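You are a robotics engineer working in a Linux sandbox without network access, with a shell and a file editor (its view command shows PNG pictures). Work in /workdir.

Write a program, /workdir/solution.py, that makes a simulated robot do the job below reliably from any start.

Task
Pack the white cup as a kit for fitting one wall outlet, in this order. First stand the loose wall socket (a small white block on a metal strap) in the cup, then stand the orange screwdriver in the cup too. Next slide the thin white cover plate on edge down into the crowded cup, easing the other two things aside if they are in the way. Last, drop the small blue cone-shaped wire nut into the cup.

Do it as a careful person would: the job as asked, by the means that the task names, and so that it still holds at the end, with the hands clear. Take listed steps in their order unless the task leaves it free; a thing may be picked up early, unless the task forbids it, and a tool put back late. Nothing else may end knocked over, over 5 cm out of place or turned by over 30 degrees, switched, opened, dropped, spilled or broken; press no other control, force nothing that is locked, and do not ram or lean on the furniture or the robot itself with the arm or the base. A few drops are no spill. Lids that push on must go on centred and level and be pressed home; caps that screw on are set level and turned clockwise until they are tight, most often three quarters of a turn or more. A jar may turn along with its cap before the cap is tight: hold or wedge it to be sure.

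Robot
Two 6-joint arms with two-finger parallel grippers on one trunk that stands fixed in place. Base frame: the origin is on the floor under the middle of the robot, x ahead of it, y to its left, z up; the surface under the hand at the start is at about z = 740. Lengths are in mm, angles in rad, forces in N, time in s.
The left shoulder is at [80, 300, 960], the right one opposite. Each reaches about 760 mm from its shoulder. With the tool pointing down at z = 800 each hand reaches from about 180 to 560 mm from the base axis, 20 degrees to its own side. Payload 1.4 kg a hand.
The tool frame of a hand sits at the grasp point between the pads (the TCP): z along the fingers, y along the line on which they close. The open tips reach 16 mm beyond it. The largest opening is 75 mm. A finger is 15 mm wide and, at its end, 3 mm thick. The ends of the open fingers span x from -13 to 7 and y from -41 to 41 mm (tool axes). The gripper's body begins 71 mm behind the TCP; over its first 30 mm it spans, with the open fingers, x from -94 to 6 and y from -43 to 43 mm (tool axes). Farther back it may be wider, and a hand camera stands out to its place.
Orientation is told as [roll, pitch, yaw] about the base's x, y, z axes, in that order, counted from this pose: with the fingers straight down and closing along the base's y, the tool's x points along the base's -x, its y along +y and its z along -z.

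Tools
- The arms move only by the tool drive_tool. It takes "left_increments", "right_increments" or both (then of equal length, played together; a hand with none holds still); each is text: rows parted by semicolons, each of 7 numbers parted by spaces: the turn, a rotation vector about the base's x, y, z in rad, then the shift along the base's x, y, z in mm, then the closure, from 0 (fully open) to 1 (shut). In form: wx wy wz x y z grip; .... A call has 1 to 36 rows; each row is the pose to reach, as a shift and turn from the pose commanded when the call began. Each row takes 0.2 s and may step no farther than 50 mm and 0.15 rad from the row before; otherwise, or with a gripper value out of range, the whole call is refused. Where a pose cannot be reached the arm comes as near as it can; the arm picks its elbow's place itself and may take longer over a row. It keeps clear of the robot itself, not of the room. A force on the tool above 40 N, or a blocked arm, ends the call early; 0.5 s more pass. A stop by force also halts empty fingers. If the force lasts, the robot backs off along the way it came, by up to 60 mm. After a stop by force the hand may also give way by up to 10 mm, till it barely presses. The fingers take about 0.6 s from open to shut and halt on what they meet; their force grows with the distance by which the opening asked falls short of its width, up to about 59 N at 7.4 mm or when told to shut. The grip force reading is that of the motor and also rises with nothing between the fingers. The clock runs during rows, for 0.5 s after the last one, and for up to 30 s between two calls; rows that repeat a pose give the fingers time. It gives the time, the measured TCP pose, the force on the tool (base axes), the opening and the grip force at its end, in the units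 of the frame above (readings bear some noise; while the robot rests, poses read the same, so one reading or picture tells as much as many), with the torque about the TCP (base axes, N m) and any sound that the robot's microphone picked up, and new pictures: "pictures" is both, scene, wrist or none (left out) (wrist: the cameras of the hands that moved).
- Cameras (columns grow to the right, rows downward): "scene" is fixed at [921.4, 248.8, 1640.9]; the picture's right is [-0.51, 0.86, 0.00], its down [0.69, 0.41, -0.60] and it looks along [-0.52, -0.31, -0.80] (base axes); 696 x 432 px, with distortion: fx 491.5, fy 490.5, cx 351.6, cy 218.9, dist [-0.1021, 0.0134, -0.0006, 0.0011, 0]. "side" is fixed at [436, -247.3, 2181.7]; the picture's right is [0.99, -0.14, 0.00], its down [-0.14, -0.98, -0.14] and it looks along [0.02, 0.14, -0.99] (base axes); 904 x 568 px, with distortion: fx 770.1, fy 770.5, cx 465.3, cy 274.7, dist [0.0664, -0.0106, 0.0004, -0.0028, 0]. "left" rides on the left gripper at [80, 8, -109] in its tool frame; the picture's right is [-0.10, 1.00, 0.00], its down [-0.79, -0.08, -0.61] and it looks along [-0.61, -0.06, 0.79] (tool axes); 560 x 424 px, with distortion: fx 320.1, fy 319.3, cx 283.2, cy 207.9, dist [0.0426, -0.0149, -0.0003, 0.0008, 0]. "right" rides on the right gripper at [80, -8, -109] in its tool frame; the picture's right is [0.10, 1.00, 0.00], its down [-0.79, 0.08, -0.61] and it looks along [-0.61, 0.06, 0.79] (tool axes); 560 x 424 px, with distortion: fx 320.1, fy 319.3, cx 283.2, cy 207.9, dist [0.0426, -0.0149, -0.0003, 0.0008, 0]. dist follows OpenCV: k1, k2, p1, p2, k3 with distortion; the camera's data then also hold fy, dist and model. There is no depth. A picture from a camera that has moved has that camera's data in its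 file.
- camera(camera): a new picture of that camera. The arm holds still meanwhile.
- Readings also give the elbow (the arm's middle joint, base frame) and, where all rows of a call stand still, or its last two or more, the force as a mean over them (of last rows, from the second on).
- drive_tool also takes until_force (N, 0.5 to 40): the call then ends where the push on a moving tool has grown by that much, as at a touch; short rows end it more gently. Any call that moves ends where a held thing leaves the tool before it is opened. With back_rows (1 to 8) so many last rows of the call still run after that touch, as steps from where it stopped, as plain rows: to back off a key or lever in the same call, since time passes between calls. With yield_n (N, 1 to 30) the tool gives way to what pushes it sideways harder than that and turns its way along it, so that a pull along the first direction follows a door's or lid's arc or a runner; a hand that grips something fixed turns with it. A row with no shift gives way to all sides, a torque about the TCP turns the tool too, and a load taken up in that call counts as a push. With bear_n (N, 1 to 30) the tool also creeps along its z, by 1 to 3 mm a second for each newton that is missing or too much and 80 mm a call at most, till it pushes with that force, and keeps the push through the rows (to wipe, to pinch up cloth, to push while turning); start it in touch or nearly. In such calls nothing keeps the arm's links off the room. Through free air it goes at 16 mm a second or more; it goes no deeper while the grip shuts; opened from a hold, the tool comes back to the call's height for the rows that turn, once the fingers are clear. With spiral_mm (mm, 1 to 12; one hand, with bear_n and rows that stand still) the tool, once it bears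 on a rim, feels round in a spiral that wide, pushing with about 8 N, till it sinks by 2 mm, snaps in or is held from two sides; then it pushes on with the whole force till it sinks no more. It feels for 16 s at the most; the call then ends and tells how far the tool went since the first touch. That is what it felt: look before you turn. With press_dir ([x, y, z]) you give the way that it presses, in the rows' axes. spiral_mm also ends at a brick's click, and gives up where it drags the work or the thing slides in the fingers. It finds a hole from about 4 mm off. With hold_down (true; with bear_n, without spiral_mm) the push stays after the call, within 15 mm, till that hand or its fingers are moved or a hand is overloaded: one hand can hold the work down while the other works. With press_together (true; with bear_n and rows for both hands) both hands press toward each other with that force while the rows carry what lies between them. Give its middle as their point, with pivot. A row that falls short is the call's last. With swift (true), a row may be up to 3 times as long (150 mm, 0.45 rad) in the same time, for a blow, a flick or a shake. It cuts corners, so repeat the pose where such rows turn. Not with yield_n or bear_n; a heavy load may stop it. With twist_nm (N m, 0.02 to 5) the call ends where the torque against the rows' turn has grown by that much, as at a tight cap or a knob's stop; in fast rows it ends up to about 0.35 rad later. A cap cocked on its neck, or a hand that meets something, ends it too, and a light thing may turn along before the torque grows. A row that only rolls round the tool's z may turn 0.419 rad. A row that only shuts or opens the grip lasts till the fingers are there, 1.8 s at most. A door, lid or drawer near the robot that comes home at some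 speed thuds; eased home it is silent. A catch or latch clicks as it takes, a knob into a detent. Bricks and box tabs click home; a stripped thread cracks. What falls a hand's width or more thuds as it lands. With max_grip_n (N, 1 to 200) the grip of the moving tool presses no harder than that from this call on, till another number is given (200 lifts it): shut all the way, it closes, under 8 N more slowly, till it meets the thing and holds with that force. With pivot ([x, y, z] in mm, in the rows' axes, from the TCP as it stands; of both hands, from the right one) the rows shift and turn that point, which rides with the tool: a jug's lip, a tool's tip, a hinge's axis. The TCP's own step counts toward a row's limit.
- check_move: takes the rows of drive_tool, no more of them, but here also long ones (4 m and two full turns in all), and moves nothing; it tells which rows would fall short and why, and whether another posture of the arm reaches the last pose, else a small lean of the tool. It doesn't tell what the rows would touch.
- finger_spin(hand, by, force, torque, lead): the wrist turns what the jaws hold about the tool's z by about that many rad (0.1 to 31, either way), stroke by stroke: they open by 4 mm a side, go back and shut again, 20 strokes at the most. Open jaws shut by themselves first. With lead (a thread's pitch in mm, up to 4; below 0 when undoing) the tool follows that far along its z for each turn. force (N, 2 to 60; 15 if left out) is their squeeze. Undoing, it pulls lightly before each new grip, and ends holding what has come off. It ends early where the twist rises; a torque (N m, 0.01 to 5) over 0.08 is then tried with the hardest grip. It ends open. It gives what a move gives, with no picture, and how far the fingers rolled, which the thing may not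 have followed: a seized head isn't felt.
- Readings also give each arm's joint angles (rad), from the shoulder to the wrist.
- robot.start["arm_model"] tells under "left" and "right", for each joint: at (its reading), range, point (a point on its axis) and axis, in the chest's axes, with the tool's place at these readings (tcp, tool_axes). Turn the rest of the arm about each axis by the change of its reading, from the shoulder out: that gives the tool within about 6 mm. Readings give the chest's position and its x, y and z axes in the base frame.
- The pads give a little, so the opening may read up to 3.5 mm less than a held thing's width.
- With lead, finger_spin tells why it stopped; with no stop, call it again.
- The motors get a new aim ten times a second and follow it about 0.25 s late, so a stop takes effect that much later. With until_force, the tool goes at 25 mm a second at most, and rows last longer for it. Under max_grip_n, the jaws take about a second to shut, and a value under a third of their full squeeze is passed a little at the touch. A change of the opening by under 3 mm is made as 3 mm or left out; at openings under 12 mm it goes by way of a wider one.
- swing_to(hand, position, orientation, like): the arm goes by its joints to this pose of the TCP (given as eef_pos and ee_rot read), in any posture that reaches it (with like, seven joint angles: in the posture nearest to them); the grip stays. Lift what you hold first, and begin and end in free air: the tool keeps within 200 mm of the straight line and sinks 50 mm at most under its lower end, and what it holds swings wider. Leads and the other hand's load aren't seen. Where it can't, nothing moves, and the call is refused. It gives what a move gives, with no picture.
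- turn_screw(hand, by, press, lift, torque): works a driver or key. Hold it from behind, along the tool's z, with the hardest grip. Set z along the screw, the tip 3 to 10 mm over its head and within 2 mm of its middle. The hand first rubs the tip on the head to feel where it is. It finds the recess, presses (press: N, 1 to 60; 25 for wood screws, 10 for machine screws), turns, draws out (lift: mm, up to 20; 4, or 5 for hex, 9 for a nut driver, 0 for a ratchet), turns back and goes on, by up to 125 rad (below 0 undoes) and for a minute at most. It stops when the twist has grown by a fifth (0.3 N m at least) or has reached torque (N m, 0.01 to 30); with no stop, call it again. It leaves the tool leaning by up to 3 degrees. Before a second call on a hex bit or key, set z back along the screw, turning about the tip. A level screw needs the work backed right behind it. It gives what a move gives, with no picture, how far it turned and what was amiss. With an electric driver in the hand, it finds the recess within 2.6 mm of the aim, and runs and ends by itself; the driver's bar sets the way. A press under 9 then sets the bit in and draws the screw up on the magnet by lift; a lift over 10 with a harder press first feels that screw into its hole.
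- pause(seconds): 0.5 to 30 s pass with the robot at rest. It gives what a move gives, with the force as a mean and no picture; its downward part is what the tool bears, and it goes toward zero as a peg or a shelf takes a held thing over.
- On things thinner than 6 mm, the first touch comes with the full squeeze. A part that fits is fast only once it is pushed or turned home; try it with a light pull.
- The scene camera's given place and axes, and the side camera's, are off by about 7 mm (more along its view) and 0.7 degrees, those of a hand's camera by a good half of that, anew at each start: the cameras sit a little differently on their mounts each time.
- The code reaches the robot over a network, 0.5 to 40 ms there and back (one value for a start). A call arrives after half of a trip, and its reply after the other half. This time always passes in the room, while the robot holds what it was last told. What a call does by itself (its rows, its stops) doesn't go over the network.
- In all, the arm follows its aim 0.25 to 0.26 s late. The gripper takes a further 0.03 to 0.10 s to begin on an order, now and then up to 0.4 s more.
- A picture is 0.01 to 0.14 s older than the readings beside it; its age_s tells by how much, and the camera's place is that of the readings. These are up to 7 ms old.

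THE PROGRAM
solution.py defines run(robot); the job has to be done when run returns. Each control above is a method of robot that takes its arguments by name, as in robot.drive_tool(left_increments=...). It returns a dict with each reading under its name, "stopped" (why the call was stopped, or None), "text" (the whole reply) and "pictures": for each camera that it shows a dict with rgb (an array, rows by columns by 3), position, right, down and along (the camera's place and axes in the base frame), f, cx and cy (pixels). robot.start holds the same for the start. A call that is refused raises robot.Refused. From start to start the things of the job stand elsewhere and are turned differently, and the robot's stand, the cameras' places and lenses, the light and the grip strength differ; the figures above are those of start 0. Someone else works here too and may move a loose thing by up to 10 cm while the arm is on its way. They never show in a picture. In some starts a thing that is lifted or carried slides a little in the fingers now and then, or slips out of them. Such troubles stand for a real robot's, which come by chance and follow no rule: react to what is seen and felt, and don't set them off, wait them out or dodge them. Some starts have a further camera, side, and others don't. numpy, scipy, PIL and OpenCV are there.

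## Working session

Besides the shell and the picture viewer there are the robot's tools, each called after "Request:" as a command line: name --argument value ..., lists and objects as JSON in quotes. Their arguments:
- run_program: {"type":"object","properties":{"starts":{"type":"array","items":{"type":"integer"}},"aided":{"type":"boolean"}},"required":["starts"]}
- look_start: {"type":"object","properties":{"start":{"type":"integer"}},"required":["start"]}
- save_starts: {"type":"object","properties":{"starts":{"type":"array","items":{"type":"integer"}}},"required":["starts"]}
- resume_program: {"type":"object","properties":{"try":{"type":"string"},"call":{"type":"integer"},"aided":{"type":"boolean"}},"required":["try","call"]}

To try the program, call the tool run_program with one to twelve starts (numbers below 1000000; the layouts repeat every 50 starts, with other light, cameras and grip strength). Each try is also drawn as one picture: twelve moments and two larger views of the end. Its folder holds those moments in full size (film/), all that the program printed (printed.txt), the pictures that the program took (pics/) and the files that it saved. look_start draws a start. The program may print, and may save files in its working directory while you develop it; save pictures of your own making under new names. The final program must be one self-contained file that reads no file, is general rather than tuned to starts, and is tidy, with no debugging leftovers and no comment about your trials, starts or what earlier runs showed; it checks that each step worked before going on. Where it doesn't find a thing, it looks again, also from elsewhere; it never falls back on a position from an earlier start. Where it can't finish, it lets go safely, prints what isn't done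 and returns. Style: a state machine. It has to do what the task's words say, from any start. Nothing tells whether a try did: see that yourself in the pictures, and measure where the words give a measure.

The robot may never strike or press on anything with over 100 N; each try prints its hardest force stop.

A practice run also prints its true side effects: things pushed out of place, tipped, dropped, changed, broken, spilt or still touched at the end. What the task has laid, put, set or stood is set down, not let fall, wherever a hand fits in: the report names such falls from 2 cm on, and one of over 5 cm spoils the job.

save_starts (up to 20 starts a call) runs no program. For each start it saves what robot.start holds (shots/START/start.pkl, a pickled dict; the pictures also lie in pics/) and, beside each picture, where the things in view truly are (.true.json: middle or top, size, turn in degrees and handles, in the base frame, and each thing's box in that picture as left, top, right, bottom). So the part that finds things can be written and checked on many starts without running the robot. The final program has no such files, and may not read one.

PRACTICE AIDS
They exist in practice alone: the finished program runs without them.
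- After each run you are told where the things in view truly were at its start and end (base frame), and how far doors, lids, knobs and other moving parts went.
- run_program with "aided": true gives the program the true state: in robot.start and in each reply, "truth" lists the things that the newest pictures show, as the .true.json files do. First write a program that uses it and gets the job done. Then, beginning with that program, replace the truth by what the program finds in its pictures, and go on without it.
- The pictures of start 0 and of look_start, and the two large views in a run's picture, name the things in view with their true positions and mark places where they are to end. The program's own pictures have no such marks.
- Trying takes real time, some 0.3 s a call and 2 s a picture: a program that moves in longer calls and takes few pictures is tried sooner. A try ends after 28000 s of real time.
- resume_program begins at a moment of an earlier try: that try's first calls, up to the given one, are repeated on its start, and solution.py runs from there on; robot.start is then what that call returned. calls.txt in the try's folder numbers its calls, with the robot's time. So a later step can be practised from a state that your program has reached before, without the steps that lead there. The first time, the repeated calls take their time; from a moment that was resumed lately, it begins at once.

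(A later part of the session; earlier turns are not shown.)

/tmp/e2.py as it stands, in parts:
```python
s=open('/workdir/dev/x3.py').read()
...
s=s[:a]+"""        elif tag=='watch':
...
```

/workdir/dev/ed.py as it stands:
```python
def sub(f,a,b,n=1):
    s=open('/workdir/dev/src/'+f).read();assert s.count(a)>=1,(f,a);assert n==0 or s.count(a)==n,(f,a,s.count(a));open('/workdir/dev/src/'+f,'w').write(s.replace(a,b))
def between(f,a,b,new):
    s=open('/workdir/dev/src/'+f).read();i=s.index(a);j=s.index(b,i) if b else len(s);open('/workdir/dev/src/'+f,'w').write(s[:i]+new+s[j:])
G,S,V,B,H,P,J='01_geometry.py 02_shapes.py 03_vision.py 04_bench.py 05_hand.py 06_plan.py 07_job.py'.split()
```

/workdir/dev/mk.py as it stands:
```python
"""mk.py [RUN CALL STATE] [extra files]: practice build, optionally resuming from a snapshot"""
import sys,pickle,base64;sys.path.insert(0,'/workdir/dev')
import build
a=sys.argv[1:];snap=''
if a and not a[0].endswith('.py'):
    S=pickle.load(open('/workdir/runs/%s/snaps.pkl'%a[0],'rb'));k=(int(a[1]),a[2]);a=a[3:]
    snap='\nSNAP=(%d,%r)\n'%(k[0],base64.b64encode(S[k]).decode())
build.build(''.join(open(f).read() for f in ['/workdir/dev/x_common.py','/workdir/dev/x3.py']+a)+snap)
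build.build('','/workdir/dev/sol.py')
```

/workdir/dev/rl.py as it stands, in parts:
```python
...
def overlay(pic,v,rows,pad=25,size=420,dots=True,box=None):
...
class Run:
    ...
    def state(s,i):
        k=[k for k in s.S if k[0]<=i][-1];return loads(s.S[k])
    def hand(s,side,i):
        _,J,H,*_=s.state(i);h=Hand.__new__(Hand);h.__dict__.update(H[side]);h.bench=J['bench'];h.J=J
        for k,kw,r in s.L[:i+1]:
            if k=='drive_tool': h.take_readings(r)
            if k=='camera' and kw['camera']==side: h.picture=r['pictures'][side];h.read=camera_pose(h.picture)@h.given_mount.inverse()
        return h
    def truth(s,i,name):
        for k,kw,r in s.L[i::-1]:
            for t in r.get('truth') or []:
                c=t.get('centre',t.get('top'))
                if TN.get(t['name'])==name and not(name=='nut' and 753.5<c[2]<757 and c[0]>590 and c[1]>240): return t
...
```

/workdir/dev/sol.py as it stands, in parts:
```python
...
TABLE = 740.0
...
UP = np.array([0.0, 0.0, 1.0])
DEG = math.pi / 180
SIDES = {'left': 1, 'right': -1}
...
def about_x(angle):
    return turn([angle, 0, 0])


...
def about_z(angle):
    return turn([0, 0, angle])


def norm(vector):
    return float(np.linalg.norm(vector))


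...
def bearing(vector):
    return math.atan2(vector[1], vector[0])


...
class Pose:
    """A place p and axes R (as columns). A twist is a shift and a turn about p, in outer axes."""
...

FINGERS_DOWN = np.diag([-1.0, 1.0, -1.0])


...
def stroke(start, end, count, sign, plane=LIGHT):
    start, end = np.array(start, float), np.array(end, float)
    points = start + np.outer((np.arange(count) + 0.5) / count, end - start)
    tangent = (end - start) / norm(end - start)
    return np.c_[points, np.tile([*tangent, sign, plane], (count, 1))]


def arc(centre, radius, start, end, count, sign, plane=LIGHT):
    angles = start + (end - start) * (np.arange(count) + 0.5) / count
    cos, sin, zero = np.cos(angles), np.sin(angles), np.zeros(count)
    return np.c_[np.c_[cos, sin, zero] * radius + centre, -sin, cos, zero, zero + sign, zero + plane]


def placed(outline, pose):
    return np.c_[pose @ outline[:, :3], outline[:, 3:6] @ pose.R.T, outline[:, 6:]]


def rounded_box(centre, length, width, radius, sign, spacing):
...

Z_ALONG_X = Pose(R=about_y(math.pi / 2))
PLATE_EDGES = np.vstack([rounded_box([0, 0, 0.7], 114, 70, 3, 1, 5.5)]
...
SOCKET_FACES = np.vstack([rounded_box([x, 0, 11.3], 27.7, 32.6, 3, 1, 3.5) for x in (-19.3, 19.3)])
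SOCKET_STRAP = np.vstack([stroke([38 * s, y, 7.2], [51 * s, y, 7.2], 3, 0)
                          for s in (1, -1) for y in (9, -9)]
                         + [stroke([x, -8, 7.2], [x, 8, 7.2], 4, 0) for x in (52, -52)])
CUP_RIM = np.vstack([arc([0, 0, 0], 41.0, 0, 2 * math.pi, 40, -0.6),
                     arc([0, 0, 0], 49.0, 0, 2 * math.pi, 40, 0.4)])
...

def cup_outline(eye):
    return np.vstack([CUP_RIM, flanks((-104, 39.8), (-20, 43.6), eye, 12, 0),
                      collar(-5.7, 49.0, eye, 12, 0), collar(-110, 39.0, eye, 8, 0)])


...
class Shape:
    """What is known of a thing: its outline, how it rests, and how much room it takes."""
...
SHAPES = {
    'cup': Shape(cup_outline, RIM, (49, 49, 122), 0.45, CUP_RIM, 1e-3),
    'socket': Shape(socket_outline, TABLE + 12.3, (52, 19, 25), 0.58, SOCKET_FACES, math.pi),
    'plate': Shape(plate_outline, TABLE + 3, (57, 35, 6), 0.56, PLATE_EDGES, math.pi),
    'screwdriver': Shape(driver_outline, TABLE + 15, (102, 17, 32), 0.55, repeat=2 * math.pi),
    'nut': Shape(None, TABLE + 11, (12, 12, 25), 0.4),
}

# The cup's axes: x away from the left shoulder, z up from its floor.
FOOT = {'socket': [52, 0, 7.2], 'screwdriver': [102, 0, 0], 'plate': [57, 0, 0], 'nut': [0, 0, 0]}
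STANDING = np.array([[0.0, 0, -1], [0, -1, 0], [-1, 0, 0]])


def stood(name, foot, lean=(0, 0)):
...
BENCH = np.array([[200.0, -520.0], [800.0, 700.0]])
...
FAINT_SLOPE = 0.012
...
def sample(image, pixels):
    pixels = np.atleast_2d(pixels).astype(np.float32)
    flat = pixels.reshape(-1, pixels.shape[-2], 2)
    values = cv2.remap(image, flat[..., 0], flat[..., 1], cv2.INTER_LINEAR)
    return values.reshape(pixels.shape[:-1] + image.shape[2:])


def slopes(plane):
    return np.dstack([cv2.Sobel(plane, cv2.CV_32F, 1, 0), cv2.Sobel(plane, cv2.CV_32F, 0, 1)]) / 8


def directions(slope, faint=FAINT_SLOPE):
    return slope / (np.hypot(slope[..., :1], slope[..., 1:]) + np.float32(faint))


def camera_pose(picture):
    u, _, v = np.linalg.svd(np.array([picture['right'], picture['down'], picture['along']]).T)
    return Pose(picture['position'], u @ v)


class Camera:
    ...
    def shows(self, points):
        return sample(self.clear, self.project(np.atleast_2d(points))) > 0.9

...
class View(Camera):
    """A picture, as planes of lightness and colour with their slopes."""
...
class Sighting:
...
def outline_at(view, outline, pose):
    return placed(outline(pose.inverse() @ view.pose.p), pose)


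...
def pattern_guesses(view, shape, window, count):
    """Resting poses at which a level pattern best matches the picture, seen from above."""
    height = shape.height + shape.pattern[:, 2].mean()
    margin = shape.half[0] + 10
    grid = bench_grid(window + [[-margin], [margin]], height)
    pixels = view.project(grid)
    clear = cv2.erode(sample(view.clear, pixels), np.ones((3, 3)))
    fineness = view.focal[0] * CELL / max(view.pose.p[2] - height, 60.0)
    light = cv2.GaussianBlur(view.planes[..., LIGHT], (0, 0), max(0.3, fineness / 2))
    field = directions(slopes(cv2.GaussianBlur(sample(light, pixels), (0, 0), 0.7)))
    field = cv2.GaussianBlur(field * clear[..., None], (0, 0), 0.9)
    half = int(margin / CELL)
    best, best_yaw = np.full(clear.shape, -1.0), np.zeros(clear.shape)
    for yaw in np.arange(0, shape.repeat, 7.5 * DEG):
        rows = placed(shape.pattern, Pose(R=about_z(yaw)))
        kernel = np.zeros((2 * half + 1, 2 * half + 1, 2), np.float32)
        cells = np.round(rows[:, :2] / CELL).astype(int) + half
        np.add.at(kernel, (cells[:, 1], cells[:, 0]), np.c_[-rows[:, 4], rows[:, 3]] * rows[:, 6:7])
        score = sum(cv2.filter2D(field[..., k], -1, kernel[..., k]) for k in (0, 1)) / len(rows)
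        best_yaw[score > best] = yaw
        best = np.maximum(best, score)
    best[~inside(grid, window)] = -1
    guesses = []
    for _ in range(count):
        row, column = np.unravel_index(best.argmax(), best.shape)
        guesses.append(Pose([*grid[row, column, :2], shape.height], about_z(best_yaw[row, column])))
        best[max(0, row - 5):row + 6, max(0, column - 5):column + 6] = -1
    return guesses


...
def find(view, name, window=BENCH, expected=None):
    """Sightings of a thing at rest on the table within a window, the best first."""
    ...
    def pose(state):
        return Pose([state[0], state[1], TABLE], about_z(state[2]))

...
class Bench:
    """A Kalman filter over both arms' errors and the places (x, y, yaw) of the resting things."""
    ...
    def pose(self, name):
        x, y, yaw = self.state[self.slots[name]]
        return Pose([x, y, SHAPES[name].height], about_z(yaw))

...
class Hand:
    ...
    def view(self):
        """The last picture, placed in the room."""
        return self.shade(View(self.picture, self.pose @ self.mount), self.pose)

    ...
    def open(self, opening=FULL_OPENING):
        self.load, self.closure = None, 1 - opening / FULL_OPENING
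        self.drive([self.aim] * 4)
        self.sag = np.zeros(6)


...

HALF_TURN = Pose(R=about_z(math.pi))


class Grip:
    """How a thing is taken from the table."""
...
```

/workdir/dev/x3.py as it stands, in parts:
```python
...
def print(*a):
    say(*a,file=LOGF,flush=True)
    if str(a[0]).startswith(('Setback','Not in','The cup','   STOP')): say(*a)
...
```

```bash
cd /workdir; cp -r dev/src dev/src_027; cat > /tmp/e.py <<'EOF'
exec(open('/workdir/dev/ed.py').read())
sub(S,'''Z_ALONG_X = Pose''','''def dark_box(centre, half, eye):
    """The edges that part a dark box from its background."""
    normals = np.vstack([np.eye(3), -np.eye(3)])
    seen = normals @ (eye - centre) > np.tile(half, 2)
    parts = []
    for front, back in itertools.product(normals[seen], normals[~seen]):
        middle, along = centre + (front + back) * half, np.cross(front, back) * half
        if along.any():
            parts.append(stroke(middle - along, middle + along, round(norm(along) / 2.5), -1))
    return np.vstack(parts)


Z_ALONG_X = Pose''')
sub(S,'''CUP_RIM = np.vstack''','''SOCKET_SCREWS = placed(np.vstack([arc([x, 0, 17.5], 3.5, 0, 2 * math.pi, 8, 1) for x in (-15, 15)]),
                       Pose(R=about_x(math.pi / 2)))
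DARK_BAR = np.vstack([rounded_box([0, 0, 0], 52 + width, width, 3, -1, 6) for width in (18, 26, 34, 42)])
CUP_RIM = np.vstack''')
sub(S,'''def cup_outline(eye):''','''def rolled_socket_outline(roll):
    """The outline of a socket that has come to rest rolled about its length."""
    def outline(eye):
        eye = about_x(-roll) @ eye
        parts = [dark_box(np.array([0, 0, -2.8]), np.array([35.5, 16.5, 9.5]), eye), SOCKET_STRAP]
        parts += [rows for rows, normal in ((SOCKET_FACES, UP), (SOCKET_SCREWS, [0, -1, 0]))
                  if eye @ normal > 0.35 * norm(eye)]
        return placed(np.vstack(parts), Pose(R=about_x(roll)))
    return outline


def cup_outline(eye):''')
sub(S,'''    'nut': Shape(None, TABLE + 11, (12, 12, 25), 0.4),
}
''','''    'nut': Shape(None, TABLE + 11, (12, 12, 25), 0.4),
    'socket on its side': Shape(rolled_socket_outline(-math.pi / 2), TABLE + 16.5, (52, 13, 33),
                                0.58, DARK_BAR, 2 * math.pi),
    'socket face down': Shape(rolled_socket_outline(math.pi), TABLE + 12.3, (52, 17, 25),
                              0.58, DARK_BAR, math.pi),
}
ROLLED = ('socket on its side', 'socket face down')
''')
sub(V,'''    field = directions(slopes(cv2.GaussianBlur(sample(light, pixels), (0, 0), 0.7)))
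''','''    field = directions(slopes(cv2.GaussianBlur(sample(light, pixels), (0, 0), 0.7)),
                       0.5 if shape.pattern is DARK_BAR else FAINT_SLOPE)
''')
sub(V,"for yaw in np.arange(0, shape.repeat, 7.5 * DEG):","for yaw in np.arange(0, min(shape.repeat, math.pi), 7.5 * DEG):")
sub(V,'''        best[max(0, row - 5):row + 6, max(0, column - 5):column + 6] = -1
    return guesses
''','''        best[max(0, row - 5):row + 6, max(0, column - 5):column + 6] = -1
    return guesses + [guess @ HALF_TURN for guess in guesses if shape.repeat > math.pi]
''')
sub(P,'''HALF_TURN = Pose(R=about_z(math.pi))


''','')
sub(G,'''FINGERS_DOWN = np.diag([-1.0, 1.0, -1.0])
''','''HALF_TURN = Pose(R=about_z(math.pi))
FINGERS_DOWN = np.diag([-1.0, 1.0, -1.0])
''')
EOF
python3 /tmp/e.py; python3 dev/mk.py; cat > dev/t_r.py <<'EOF'
"""t_r.py RUN a b [-v]: find the socket in all rests in each picture"""
exec(open('/workdir/dev/rl.py').read())
run,a,b=sys.argv[1],int(sys.argv[2]),int(sys.argv[3]);R=Run(run);ims=[]
for i in range(a,min(b+1,len(R.L))):
    k,kw,r=R.L[i]
    if k!='camera': continue
    cam=kw['camera'];pic=r['pictures'][cam];t=R.truth(i,'socket');c=np.array(t['centre'],float)
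    if cam in SIDES: h=R.hand(cam,i);h.load=None;h.bench=R.state(i)[1]['bench'];h.bench=Bench() if 0 else h.bench;v=h.view();win=np.array([c[:2]-140,c[:2]+140])
    else: v=View(pic,camera_pose(pic));win=BENCH
    if not v.shows(c)[0]: continue
    o='%d %-5s t%d d%.0f:'%(i,cam,t['tilt'],norm(v.pose.p-c));best=None
    for n in ('socket',)+ROLLED:
        F=find(v,n,win);near=[s for s in F if norm(s.pose.p-c)<25];far=[s for s in F if norm(s.pose.p-c)>=40]
        o+=' | '+('%.2f/%.2f y%4.0f'%(near[0].score,near[0].share,math.degrees(bearing(near[0].pose.R[:,0]))) if near else '--')
        if near:
            other=[s for s in near if s.pose.R[:,0]@near[0].pose.R[:,0]<0]
            if other and n==ROLLED[0]: o+=' flip %.2f'%other[0].score
            if not best or near[0].score>best[0].score: best=near[0],n
        o+=' far %.2f'%far[0].score if far else ''
    if best:
        o+=' err %s'%(best[0].pose.p-c).round();ims.append(overlay(pic,v,outline_at(v,SHAPES[best[1]].outline,best[0].pose),12,316))
    print(o)
if ims:
    ims=[cv2.copyMakeBorder(m,0,320-m.shape[0],0,320-m.shape[1],0) for m in ims[:8]]
    while len(ims)%4: ims.append(ims[0]*0)
    cv2.imwrite('/workdir/dev/m1.png',np.vstack([np.hstack(ims[i:i+4]) for i in range(0,len(ims),4)]))
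EOF
python3 dev/t_r.py 026_start35 55 112
```

```text
58 left  t0 d182: | 0.83/0.81 y  60 far 0.29 | -- far 0.33 | -- far 0.36 err [2. 1. 1.]
60 left  t0 d215: | 0.74/0.94 y  60 far 0.29 | -- far 0.42 | -- far 0.43 err [4. 1. 1.]
62 left  t0 d188: | 0.63/0.88 y  60 | -- far 0.50 | -- far 0.38 err [3. 1. 1.]
76 left  t90 d302: | -- far 0.47 | 0.59/1.00 y -93 flip 0.27 | 0.46/1.00 y  88 err [ 17.  -9. -16.]
78 left  t90 d221: | -- far 0.38 | 0.19/1.00 y 107 | 0.35/1.00 y 104 err [-6. -5.  7.]
80 scene t90 d928: | -- far 0.39 | -- far 0.37 | -- far 0.56
81 side  t90 d1018: | -- far 0.40 | -- far 0.47 | -- far 0.42
83 left  t90 d417: | -- far 0.40 | 0.29/0.97 y  83 far 0.72 | 0.34/0.94 y  86 far 0.33 err [-14.   1. -11.]
85 left  t90 d363: | -- far 0.38 | 0.74/0.62 y -98 flip 0.32 far 0.13 | 0.43/0.77 y  85 far 0.23 err [-8.  8.  7.]
87 left  t90 d299: | -- far 0.36 | -- far 0.37 | -- far 0.36
92 right t90 d419: | -- far 0.48 | 0.65/1.00 y  83 flip 0.59 far 0.47 | -- far 0.55 err [ -3.  12. -11.]
94 scene t90 d928: | -- far 0.41 | -- far 0.43 | -- far 0.55
95 side  t90 d1018: | -- far 0.39 | -- far 0.48 | -- far 0.43
97 left  t90 d417: | -- far 0.37 | 0.38/0.95 y -82 flip 0.25 far 0.70 | 0.33/0.97 y  85 err [ -4. -10.   2.]
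99 left  t90 d363: | -- far 0.47 | 0.78/0.62 y -98 flip 0.32 far 0.23 | 0.45/0.71 y  77 far 0.15 err [-12.  11.  10.]
101 left  t90 d297: | -- far 0.37 | -- far 0.39 | -- far 0.37
110 right t90 d419: | -- far 0.49 | 0.66/1.00 y  83 flip 0.62 far 0.58 | -- far 0.48 err [-4. 10. -8.]
112 scene t90 d928: | -- far 0.41 | -- far 0.42 | -- far 0.56
```

```bash
cd /workdir; ls dev dev/src; wc -l dev/src/*.py; diff -r dev/src dev/src_027 | head -200
```

```text
dev:
__pycache__
back.py
build.py
col.py
cups.py
ed.py
edge0.py
fing.pkl
fingfit.py
held.pkl
kin1.py
kin2.py
kin3.py
kin4.py
kinobs.pkl
lay.py
lib.py
m1.png
m2.png
m_cup.png
m_plate.png
m_socket.png
mk.py
mont.py
objfit.py
objfit2.py
ov.py
pl.pkl
plan0.py
rect.py
rl.py
seq.py
show.py
smoke.py
sol.py
src
src_015
src_016
src_023
src_025
src_027
summ.py
t_a.py
t_a2.py
t_aim.py
t_b.py
t_body.py
t_cl.py
t_cup.py
t_drv.py
t_drv2.py
t_find.py
t_fric.py
t_ho.py
t_ih.py
t_kf.py
t_kp.py
t_mv.py
t_mv2.py
t_nut.py
t_plan.py
t_post.py
t_prof.py
t_r.py
t_sp.py
t_w.py
t_w2.py
t_w3.py
t_zone.py
tr.sh
truths.py
v1.py
v2.py
v3.py
verify.py
viz.py
x1.py
x2.py
x3.py
x4.py
x5.py
x6.py
x7.py
x_common.py

dev/src:
01_geometry.py
02_shapes.py
03_vision.py
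04_bench.py
05_hand.py
06_plan.py
07_job.py
  209 dev/src/01_geometry.py
  218 dev/src/02_shapes.py
  395 dev/src/03_vision.py
   97 dev/src/04_bench.py
  183 dev/src/05_hand.py
  277 dev/src/06_plan.py
  623 dev/src/07_job.py
 2002 total
diff -r dev/src/01_geometry.py dev/src_027/01_geometry.py
131d130
< HALF_TURN = Pose(R=about_z(math.pi))
diff -r dev/src/02_shapes.py dev/src_027/02_shapes.py
63,74d62
< def dark_box(centre, half, eye):
<     """The edges that part a dark box from its background."""
<     normals = np.vstack([np.eye(3), -np.eye(3)])
<     seen = normals @ (eye - centre) > np.tile(half, 2)
<     parts = []
<     for front, back in itertools.product(normals[seen], normals[~seen]):
<         middle, along = centre + (front + back) * half, np.cross(front, back) * half
<         if along.any():
<             parts.append(stroke(middle - along, middle + along, round(norm(along) / 2.5), -1))
<     return np.vstack(parts)
< 
< 
82,84d69
< SOCKET_SCREWS = placed(np.vstack([arc([x, 0, 17.5], 3.5, 0, 2 * math.pi, 8, 1) for x in (-15, 15)]),
<                        Pose(R=about_x(math.pi / 2)))
< DARK_BAR = np.vstack([rounded_box([0, 0, 0], 52 + width, width, 3, -1, 6) for width in (18, 26, 34, 42)])
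107,117d91
< def rolled_socket_outline(roll):
<     """The outline of a socket that has come to rest rolled about its length."""
<     def outline(eye):
<         eye = about_x(-roll) @ eye
<         parts = [dark_box(np.array([0, 0, -2.8]), np.array([35.5, 16.5, 9.5]), eye), SOCKET_STRAP]
<         parts += [rows for rows, normal in ((SOCKET_FACES, UP), (SOCKET_SCREWS, [0, -1, 0]))
<                   if eye @ normal > 0.35 * norm(eye)]
<         return placed(np.vstack(parts), Pose(R=about_x(roll)))
<     return outline
< 
< 
171,174d144
<     'socket on its side': Shape(rolled_socket_outline(-math.pi / 2), TABLE + 16.5, (52, 13, 33),
<                                 0.58, DARK_BAR, 2 * math.pi),
<     'socket face down': Shape(rolled_socket_outline(math.pi), TABLE + 12.3, (52, 17, 25),
<                               0.58, DARK_BAR, math.pi),
176d145
< ROLLED = ('socket on its side', 'socket face down')
diff -r dev/src/03_vision.py dev/src_027/03_vision.py
210,211c210
<     field = directions(slopes(cv2.GaussianBlur(sample(light, pixels), (0, 0), 0.7)),
<                        0.5 if shape.pattern is DARK_BAR else FAINT_SLOPE)
---
>     field = directions(slopes(cv2.GaussianBlur(sample(light, pixels), (0, 0), 0.7)))
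215c214
<     for yaw in np.arange(0, min(shape.repeat, math.pi), 7.5 * DEG):
---
>     for yaw in np.arange(0, shape.repeat, 7.5 * DEG):
229c228
<     return guesses + [guess @ HALF_TURN for guess in guesses if shape.repeat > math.pi]
---
>     return guesses
diff -r dev/src/06_plan.py dev/src_027/06_plan.py
135a136,138
> HALF_TURN = Pose(R=about_z(math.pi))
> 
> 
```

```bash
cd /workdir; cat dev/src/01_geometry.py dev/src/02_shapes.py
```

```text
"""Pack a cup with a wall socket, a screwdriver, a cover plate and a wire nut.

Things are found by fitting their outlines to the camera pictures. Each fit also refines a model
of the arm's own errors, so that the hands go where the things truly are. The left hand packs the
cup; the right hand fetches the screwdriver and hands it over. The socket and the screwdriver are
leant against the cup's far wall, the plate goes down across the middle, and the nut drops into
the near half. The job is a state machine (class Job). Lengths are in mm, angles in rad.
"""
import contextlib
import copy
import itertools
import math

import cv2
import numpy as np

TABLE = 740.0
RIM = TABLE + 110.0
FLOOR = TABLE + 4.0
UP = np.array([0.0, 0.0, 1.0])
DEG = math.pi / 180
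SIDES = {'left': 1, 'right': -1}


class Trouble(Exception):
    """A step did not work."""
    weight = 1


class Unreachable(Trouble):
    """An arm could not take a pose."""


class Blocked(Trouble):
    """A thing did not go down into the cup, and each try may push the cup a little."""
    weight = 3


class Missing(Trouble):
    """A search of the whole bench did not find a thing."""
    weight = 5


# ------------------------------------------------------------------------------------ geometry

def turn(vector):
    return cv2.Rodrigues(np.array(vector, float))[0]


def turn_vector(rotation):
    return cv2.Rodrigues(np.array(rotation, float))[0].ravel()


def about_x(angle):
    return turn([angle, 0, 0])


def about_y(angle):
    return turn([0, angle, 0])


def about_z(angle):
    return turn([0, 0, angle])


def norm(vector):
    return float(np.linalg.norm(vector))


def heading(angle):
    return np.array([math.cos(angle), math.sin(angle), 0.0])


def bearing(vector):
    return math.atan2(vector[1], vector[0])


def lattice(xs, ys, zs):
    return np.array(list(itertools.product(xs, ys, zs)), float)


def skew(v):
    return np.array([[0, -v[2], v[1]], [v[2], 0, -v[0]], [-v[1], v[0], 0]])


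class Pose:
    """A place p and axes R (as columns). A twist is a shift and a turn about p, in outer axes."""

    def __init__(self, p=(0, 0, 0), R=np.eye(3)):
        self.p = np.array(p, float)
        self.R = np.array(R, float)

    def __matmul__(self, other):
        if isinstance(other, Pose):
            return Pose(self.p + self.R @ other.p, self.R @ other.R)
        return np.asarray(other, float) @ self.R.T + self.p

    def __add__(self, shift):
        return Pose(self.p + shift, self.R)

    def __sub__(self, shift):
        return Pose(self.p - shift, self.R)

    def inverse(self):
        return Pose(-self.p @ self.R, self.R.T)

    def twisted(self, twist):
        return Pose(self.p + twist[:3], turn(twist[3:]) @ self.R)

    def twist_to(self, other):
        return np.r_[other.p - self.p, turn_vector(other.R @ self.R.T)]

    def turned_about(self, point, rotation):
        return Pose(point + rotation @ (self.p - point), rotation @ self.R)


def line(start, end, step, angle):
    """Even steps from one pose to another, none over this length and angle."""
    twist = start.twist_to(end)
    count = max(1, math.ceil(max(norm(twist[:3]) / step, norm(twist[3:]) / angle)))
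    return [start.twisted(twist * k / count) for k in range(1, count + 1)]


def carry_twist(origin, point):
    """The matrix that restates a twist about origin as one about point."""
    matrix = np.eye(6)
    matrix[:3, 3:] = -skew(point - origin)
    return matrix


HALF_TURN = Pose(R=about_z(math.pi))
FINGERS_DOWN = np.diag([-1.0, 1.0, -1.0])


def tool_axes(yaw, pitch=0.0):
    """Fingers that close level, pitched from straight down toward the heading yaw."""
    return about_z(yaw) @ about_y(-pitch) @ FINGERS_DOWN


# ---------------------------------------------------------------------------------- kinematics

JOINT_RANGE = np.array([[-2.583, 3.019], [-1.536, 2.059], [0.035, 3.054],
                        [-1.536, 1.536], [0.035, 3.107], [-2.059, 2.059]])
UPPER_ARM = 264.0
FOREARM = math.hypot(245, 60)
FOREARM_BEND = math.atan2(60, 245)
SQUARE_POSTURE = np.array([0, 0, math.pi / 2, 0, math.pi / 2, 0])
SQUARE_AXES = np.array([[0.0, 0, 1], [0, 1, 0], [-1, 0, 0]])


def shoulder(side):
    return np.array([60.0, 300.0 * SIDES[side], 919.0])


def outward(side, point):
    """The heading from an arm's first joint to a point."""
    return bearing(point - shoulder(side))


def forward(side, joints):
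    """The tool's pose at these joint angles, with each joint's place and axis."""
    s = SIDES[side]
    points = np.array([[60, 0, 919], [80, 0, 960], [80, 0, 1224], [325, 0, 1284], [399, 0, 1284],
                       [434.3, 0, 1284], [565.3, 0, 1240]]) + [0, 300 * s, 0]
    axes = np.array([[0, 0, -s], [0, 1, 0], [0, 1, 0], [0, 1, 0], [0, 0, -s], [-s, 0, 0]], float)
    tool = SQUARE_AXES
    for i, change in enumerate(joints - SQUARE_POSTURE):
        rotation = turn(axes[i] * change)
        points[i + 1:] = (points[i + 1:] - points[i]) @ rotation.T + points[i]
        axes[i + 1:] = axes[i + 1:] @ rotation.T
        tool = rotation @ tool
    return Pose(points[6], tool), points[:6], axes


def inverse(side, pose):
    """Joint angles for a pose, and their least distance from a limit (below 0: out of reach)."""
    s = SIDES[side]
    wrist = pose @ [-44, 0, -166.3] - shoulder(side)
    azimuth = bearing(wrist)
    local = about_z(-azimuth) @ pose.R
    pitch = math.atan2(-local[2, 2], local[0, 2])
    yaw = math.asin(max(-1.0, min(1.0, local[1, 2])))
    out = math.hypot(wrist[0], wrist[1]) - 20 - 74 * math.cos(pitch)
    up = wrist[2] - 41 + 74 * math.sin(pitch)
    cosine = (out * out + up * up - UPPER_ARM ** 2 - FOREARM ** 2) / (2 * UPPER_ARM * FOREARM)
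    elbow = math.acos(max(-1.0, min(1.0, cosine)))
    lift = math.atan2(up, out) + math.atan2(FOREARM * math.sin(elbow),
                                            UPPER_ARM + FOREARM * math.cos(elbow))
    bend = math.remainder(pitch + lift - elbow - FOREARM_BEND, 2 * math.pi)
    rest = (about_y(pitch) @ about_z(yaw) @ SQUARE_AXES).T @ local
    joints = np.array([-s * azimuth, math.pi / 2 - lift, elbow + FOREARM_BEND, bend,
                       math.pi / 2 - s * yaw, -s * bearing(rest[:, 0])])
    if abs(cosine) > 1:
        return joints, 1 - abs(cosine)
    return joints, min(elbow / 2, (joints - JOINT_RANGE[:, 0]).min(),
                       (JOINT_RANGE[:, 1] - joints).min())


def jacobian(tool, points, axes):
    return np.vstack([np.cross(axes, tool.p - points).T, axes.T])


def droop(tool, points, axes):
    """How far each joint gives under the arm's weight, up to a common factor."""
    weights = [((points[1] + points[2]) / 2, 1.2), ((points[2] + points[3]) / 2, 1.0),
               (points[4], 0.45), (points[5], 0.35), (tool @ [-20, 0, -70], 0.7)]
    torques = [sum(np.cross(at - points[j], -UP * mass) for at, mass in weights[j - 1:]) @ axes[j]
               for j in range(1, 6)]
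    return np.r_[0, torques] * [0, 1, 1, 4, 4, 4] * 0.00981 * DEG


# -------------------------------------------------------------------------------------- shapes
# An outline is an array of rows: point (3), tangent (3), sign, plane. The sign tells whether the
# picture's plane is higher to the left of the tangent (1) or to its right (-1), or how likely so.
# A long thing's x runs along it, toward the end that goes down into the cup.

LIGHT, WARMTH, GREEN = range(3)


def stroke(start, end, count, sign, plane=LIGHT):
    start, end = np.array(start, float), np.array(end, float)
    points = start + np.outer((np.arange(count) + 0.5) / count, end - start)
    tangent = (end - start) / norm(end - start)
    return np.c_[points, np.tile([*tangent, sign, plane], (count, 1))]


def arc(centre, radius, start, end, count, sign, plane=LIGHT):
    angles = start + (end - start) * (np.arange(count) + 0.5) / count
    cos, sin, zero = np.cos(angles), np.sin(angles), np.zeros(count)
    return np.c_[np.c_[cos, sin, zero] * radius + centre, -sin, cos, zero, zero + sign, zero + plane]


def placed(outline, pose):
    return np.c_[pose @ outline[:, :3], outline[:, 3:6] @ pose.R.T, outline[:, 6:]]


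def rounded_box(centre, length, width, radius, sign, spacing):
    parts = []
    for k in range(4):
        a, b = (length / 2, width / 2) if k % 2 == 0 else (width / 2, length / 2)
        side = stroke([a, radius - b, 0], [a, b - radius, 0],
                      max(2, round(2 * (b - radius) / spacing)), sign)
        corner = arc([a - radius, b - radius, 0], radius, 0, math.pi / 2,
                     int(1.5 * radius / spacing), sign)
        parts.append(placed(np.vstack([side, corner]), Pose(centre, about_z(k * math.pi / 2))))
    return np.vstack(parts)


def flanks(low, high, eye, count, sign, plane=LIGHT):
    """Both flanks of a cone about z, given as (z, radius) at its ends, as the eye sees them."""
    parts = []
    for s in (1, -1):
        angle = bearing(eye) + s * math.acos(min(1.0, low[1] / norm(eye[:2])))
        ends = [heading(angle) * radius + UP * z for z, radius in (low, high)]
        parts.append(stroke(*ends[::s], count, sign, plane))
    return np.vstack(parts)


def collar(z, radius, eye, count, sign, plane=LIGHT):
    """The part of a circle about z that faces the eye; its left is toward +z."""
    return arc(UP * z, radius, bearing(eye) - 1.0, bearing(eye) + 1.0, count, sign, plane)


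def dome(z, radius, eye, start, end, count):
    """A part of the edge of an orange ball on z; angles count from the side toward -z."""
    sight = (eye - UP * z) / norm(eye - UP * z)
    across = np.cross(UP, sight) / norm(np.cross(UP, sight))
    return placed(arc([0, 0, 0], radius, start, end, count, 1, WARMTH),
                  Pose(UP * z, np.c_[np.cross(across, sight), across, sight]))


def dark_box(centre, half, eye):
    """The edges that part a dark box from its background."""
    normals = np.vstack([np.eye(3), -np.eye(3)])
    seen = normals @ (eye - centre) > np.tile(half, 2)
    parts = []
    for front, back in itertools.product(normals[seen], normals[~seen]):
        middle, along = centre + (front + back) * half, np.cross(front, back) * half
        if along.any():
            parts.append(stroke(middle - along, middle + along, round(norm(along) / 2.5), -1))
    return np.vstack(parts)


Z_ALONG_X = Pose(R=about_y(math.pi / 2))
PLATE_EDGES = np.vstack([rounded_box([0, 0, 0.7], 114, 70, 3, 1, 5.5)]
                        + [rounded_box([x, 0, 1.5], 27, 32, 10, -1, 5) for x in (-19.5, 19.5)])
SOCKET_FACES = np.vstack([rounded_box([x, 0, 11.3], 27.7, 32.6, 3, 1, 3.5) for x in (-19.3, 19.3)])
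SOCKET_STRAP = np.vstack([stroke([38 * s, y, 7.2], [51 * s, y, 7.2], 3, 0)
                          for s in (1, -1) for y in (9, -9)]
                         + [stroke([x, -8, 7.2], [x, 8, 7.2], 4, 0) for x in (52, -52)])
SOCKET_SCREWS = placed(np.vstack([arc([x, 0, 17.5], 3.5, 0, 2 * math.pi, 8, 1) for x in (-15, 15)]),
                       Pose(R=about_x(math.pi / 2)))
DARK_BAR = np.vstack([rounded_box([0, 0, 0], 52 + width, width, 3, -1, 6) for width in (18, 26, 34, 42)])
CUP_RIM = np.vstack([arc([0, 0, 0], 41.0, 0, 2 * math.pi, 40, -0.6),
                     arc([0, 0, 0], 49.0, 0, 2 * math.pi, 40, 0.4)])
MOUTH = CUP_RIM[:40, :3] + UP * (RIM - FLOOR)


def plate_outline(eye):
    return PLATE_EDGES


def plate_silhouette(eye):
    """The plate's edges seen aslant: the back edge of a wall that faces the eye, else its front."""
    rows = PLATE_EDGES.copy()
    walls = np.cross(rows[:, 3:6], UP) * rows[:, 6:7]
    facing = ((eye - rows[:, :3]) * walls).sum(1) * eye[2] > 0
    rows[:, 2] = np.where(facing, -3.0, 2.4)
    return rows


def socket_outline(eye):
    return np.vstack([SOCKET_FACES, SOCKET_STRAP])


def rolled_socket_outline(roll):
    """The outline of a socket that has come to rest rolled about its length."""
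    def outline(eye):
        eye = about_x(-roll) @ eye
        parts = [dark_box(np.array([0, 0, -2.8]), np.array([35.5, 16.5, 9.5]), eye), SOCKET_STRAP]
        parts += [rows for rows, normal in ((SOCKET_FACES, UP), (SOCKET_SCREWS, [0, -1, 0]))
                  if eye @ normal > 0.35 * norm(eye)]
        return placed(np.vstack(parts), Pose(R=about_x(roll)))
    return outline


def cup_outline(eye):
    return np.vstack([CUP_RIM, flanks((-104, 39.8), (-20, 43.6), eye, 12, 0),
                      collar(-5.7, 49.0, eye, 12, 0), collar(-110, 39.0, eye, 8, 0)])


def driver_outline(eye):
    eye = Z_ALONG_X.inverse() @ eye
    return placed(np.vstack([
        dome(-86.5, 15.8, eye, -0.7, 0.7, 5), flanks((-94, 15.2), (-87, 16.4), eye, 2, 1, WARMTH),
        collar(-86, 16.3, eye, 6, -1, WARMTH), flanks((-83, 16.4), (-52, 16.4), eye, 8, -1),
        flanks((-50, 16.3), (-25, 13.4), eye, 7, -1), collar(-22, 13.0, eye, 6, 1, WARMTH),
        flanks((-18, 12.4), (-5, 13.3), eye, 4, 1, WARMTH), dome(-7, 13.5, eye, 1.75, 2.45, 3),
        dome(-7, 13.5, eye, -2.45, -1.75, 3), flanks((12, 2.8), (85, 2.8), eye, 6, 0),
        flanks((90, 2.8), (99, 2.6), eye, 3, -1)]), Z_ALONG_X)


def finger_outline(opening):
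    parts = []
    for s in (1, -1):
        tip, knee, root, inner_tip, inner_root = np.array(
            [[7.5, 1.6, 12.5], [7.8, 6.1, -14], [8, 23, -56], [-4.2, -0.7, 12], [-46, 0.5, -35]]
        ) * [1, s, 1] + [0, s * opening / 2, 0]
        parts += [stroke(tip, knee, 8, s), stroke(knee, root, 14, s),
                  stroke(inner_tip, inner_root, 14, -s)]
    return np.vstack(parts)


def gripper_hulls(opening):
    """Convex parts that together cover what a hand's camera sees of its own gripper."""
    finger = np.array([[8, 1.6, 14], [8, 6, -14], [8, 25, -56], [8, 25, -70], [-60, 0, -50],
                       [-4, -0.6, 13], [7, -0.2, 14]])
    rail = np.array([[x, y, z] for x, z in ((8, -62), (-50, -56), (8, -100)) for y in (-60, 60)])
    return [rail] + [finger * [1, s, 1] + [0, s * opening / 2, 0] for s in (1, -1)]


class Shape:
    """What is known of a thing: its outline, how it rests, and how much room it takes."""

    def __init__(self, outline, height, half, proof, pattern=None, repeat=None):
        self.outline = outline      # as seen from a point in the thing's own axes
        self.height = height        # of its origin when it rests on the table
        self.half = np.array(half)  # half its length and width, and its top over the table
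        self.proof = proof          # the least score of a sighting that is believed
        self.pattern = pattern      # the level part of the outline, to search by
        self.repeat = repeat        # the turn after which it looks the same


SHAPES = {
    'cup': Shape(cup_outline, RIM, (49, 49, 122), 0.45, CUP_RIM, 1e-3),
    'socket': Shape(socket_outline, TABLE + 12.3, (52, 19, 25), 0.58, SOCKET_FACES, math.pi),
    'plate': Shape(plate_outline, TABLE + 3, (57, 35, 6), 0.56, PLATE_EDGES, math.pi),
    'screwdriver': Shape(driver_outline, TABLE + 15, (102, 17, 32), 0.55, repeat=2 * math.pi),
    'nut': Shape(None, TABLE + 11, (12, 12, 25), 0.4),
    'socket on its side': Shape(rolled_socket_outline(-math.pi / 2), TABLE + 16.5, (52, 13, 33),
                                0.58, DARK_BAR, 2 * math.pi),
    'socket face down': Shape(rolled_socket_outline(math.pi), TABLE + 12.3, (52, 17, 25),
                              0.58, DARK_BAR, math.pi),
}
ROLLED = ('socket on its side', 'socket face down')

# The cup's axes: x away from the left shoulder, z up from its floor.
FOOT = {'socket': [52, 0, 7.2], 'screwdriver': [102, 0, 0], 'plate': [57, 0, 0], 'nut': [0, 0, 0]}
STANDING = np.array([[0.0, 0, -1], [0, -1, 0], [-1, 0, 0]])


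def stood(name, foot, lean=(0, 0)):
    """A thing with its foot on a place in the cup, leaning toward x and y by so many degrees."""
    axes = turn(np.array([-lean[1], lean[0], 0]) * DEG) @ STANDING
    return Pose(foot, axes) @ Pose(FOOT[name]).inverse()


def stances(name):
    """The ways in which a thing may have come to rest in the cup."""
    if name == 'socket':
        yaws = range(-30, 31, 10)
        poses = [stood(name, (17 - 1.3 * lean, 0, 0), (lean, 0)) for lean in range(2, 43, 5)]
    elif name == 'screwdriver':
        yaws = range(0, 360, 8)
        poses = [stood(name, (28 - 2.05 * lean, 0, 0), (lean, 0)) for lean in (12, 20, 28)]
    else:
        yaws = range(-40, 41, 8)
        poses = [stood(name, (-4, 0, 0), (lean, 0)) for lean in range(-8, 11, 2)]
    return [Pose(R=about_z(yaw * DEG)) @ pose for yaw in yaws for pose in poses]


class Clutter:
    """A thing to keep off: its colour, the corners of what has that colour, and its bulk."""

    def __init__(self, colour, corners, yaws, bulk):
        self.colour, self.corners, self.yaws = colour, corners, yaws
        self.bulk = bulk            # parts, as half length, half width, border and height


CLUTTER = {
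    'laser level': Clutter('green', np.vstack([lattice((-51, 51), (-29, 29), (12,)),
                                               lattice((-45, 45), (-24, 24), (93,))]),
                           np.arange(0, 180, 45) * DEG,
                           [(47, 24, 6, 96), (30, 30, 9, 60), (54, 29, 6, 14), (8, 0, 14, 108)]),
    'tape': Clutter('red', np.vstack([arc(UP * z, 50, 0, 2 * math.pi, 16, 0)[:, :3]
                                      for z in (0, 30)]), (0,), [(0, 0, 51, 31)]),
}
```

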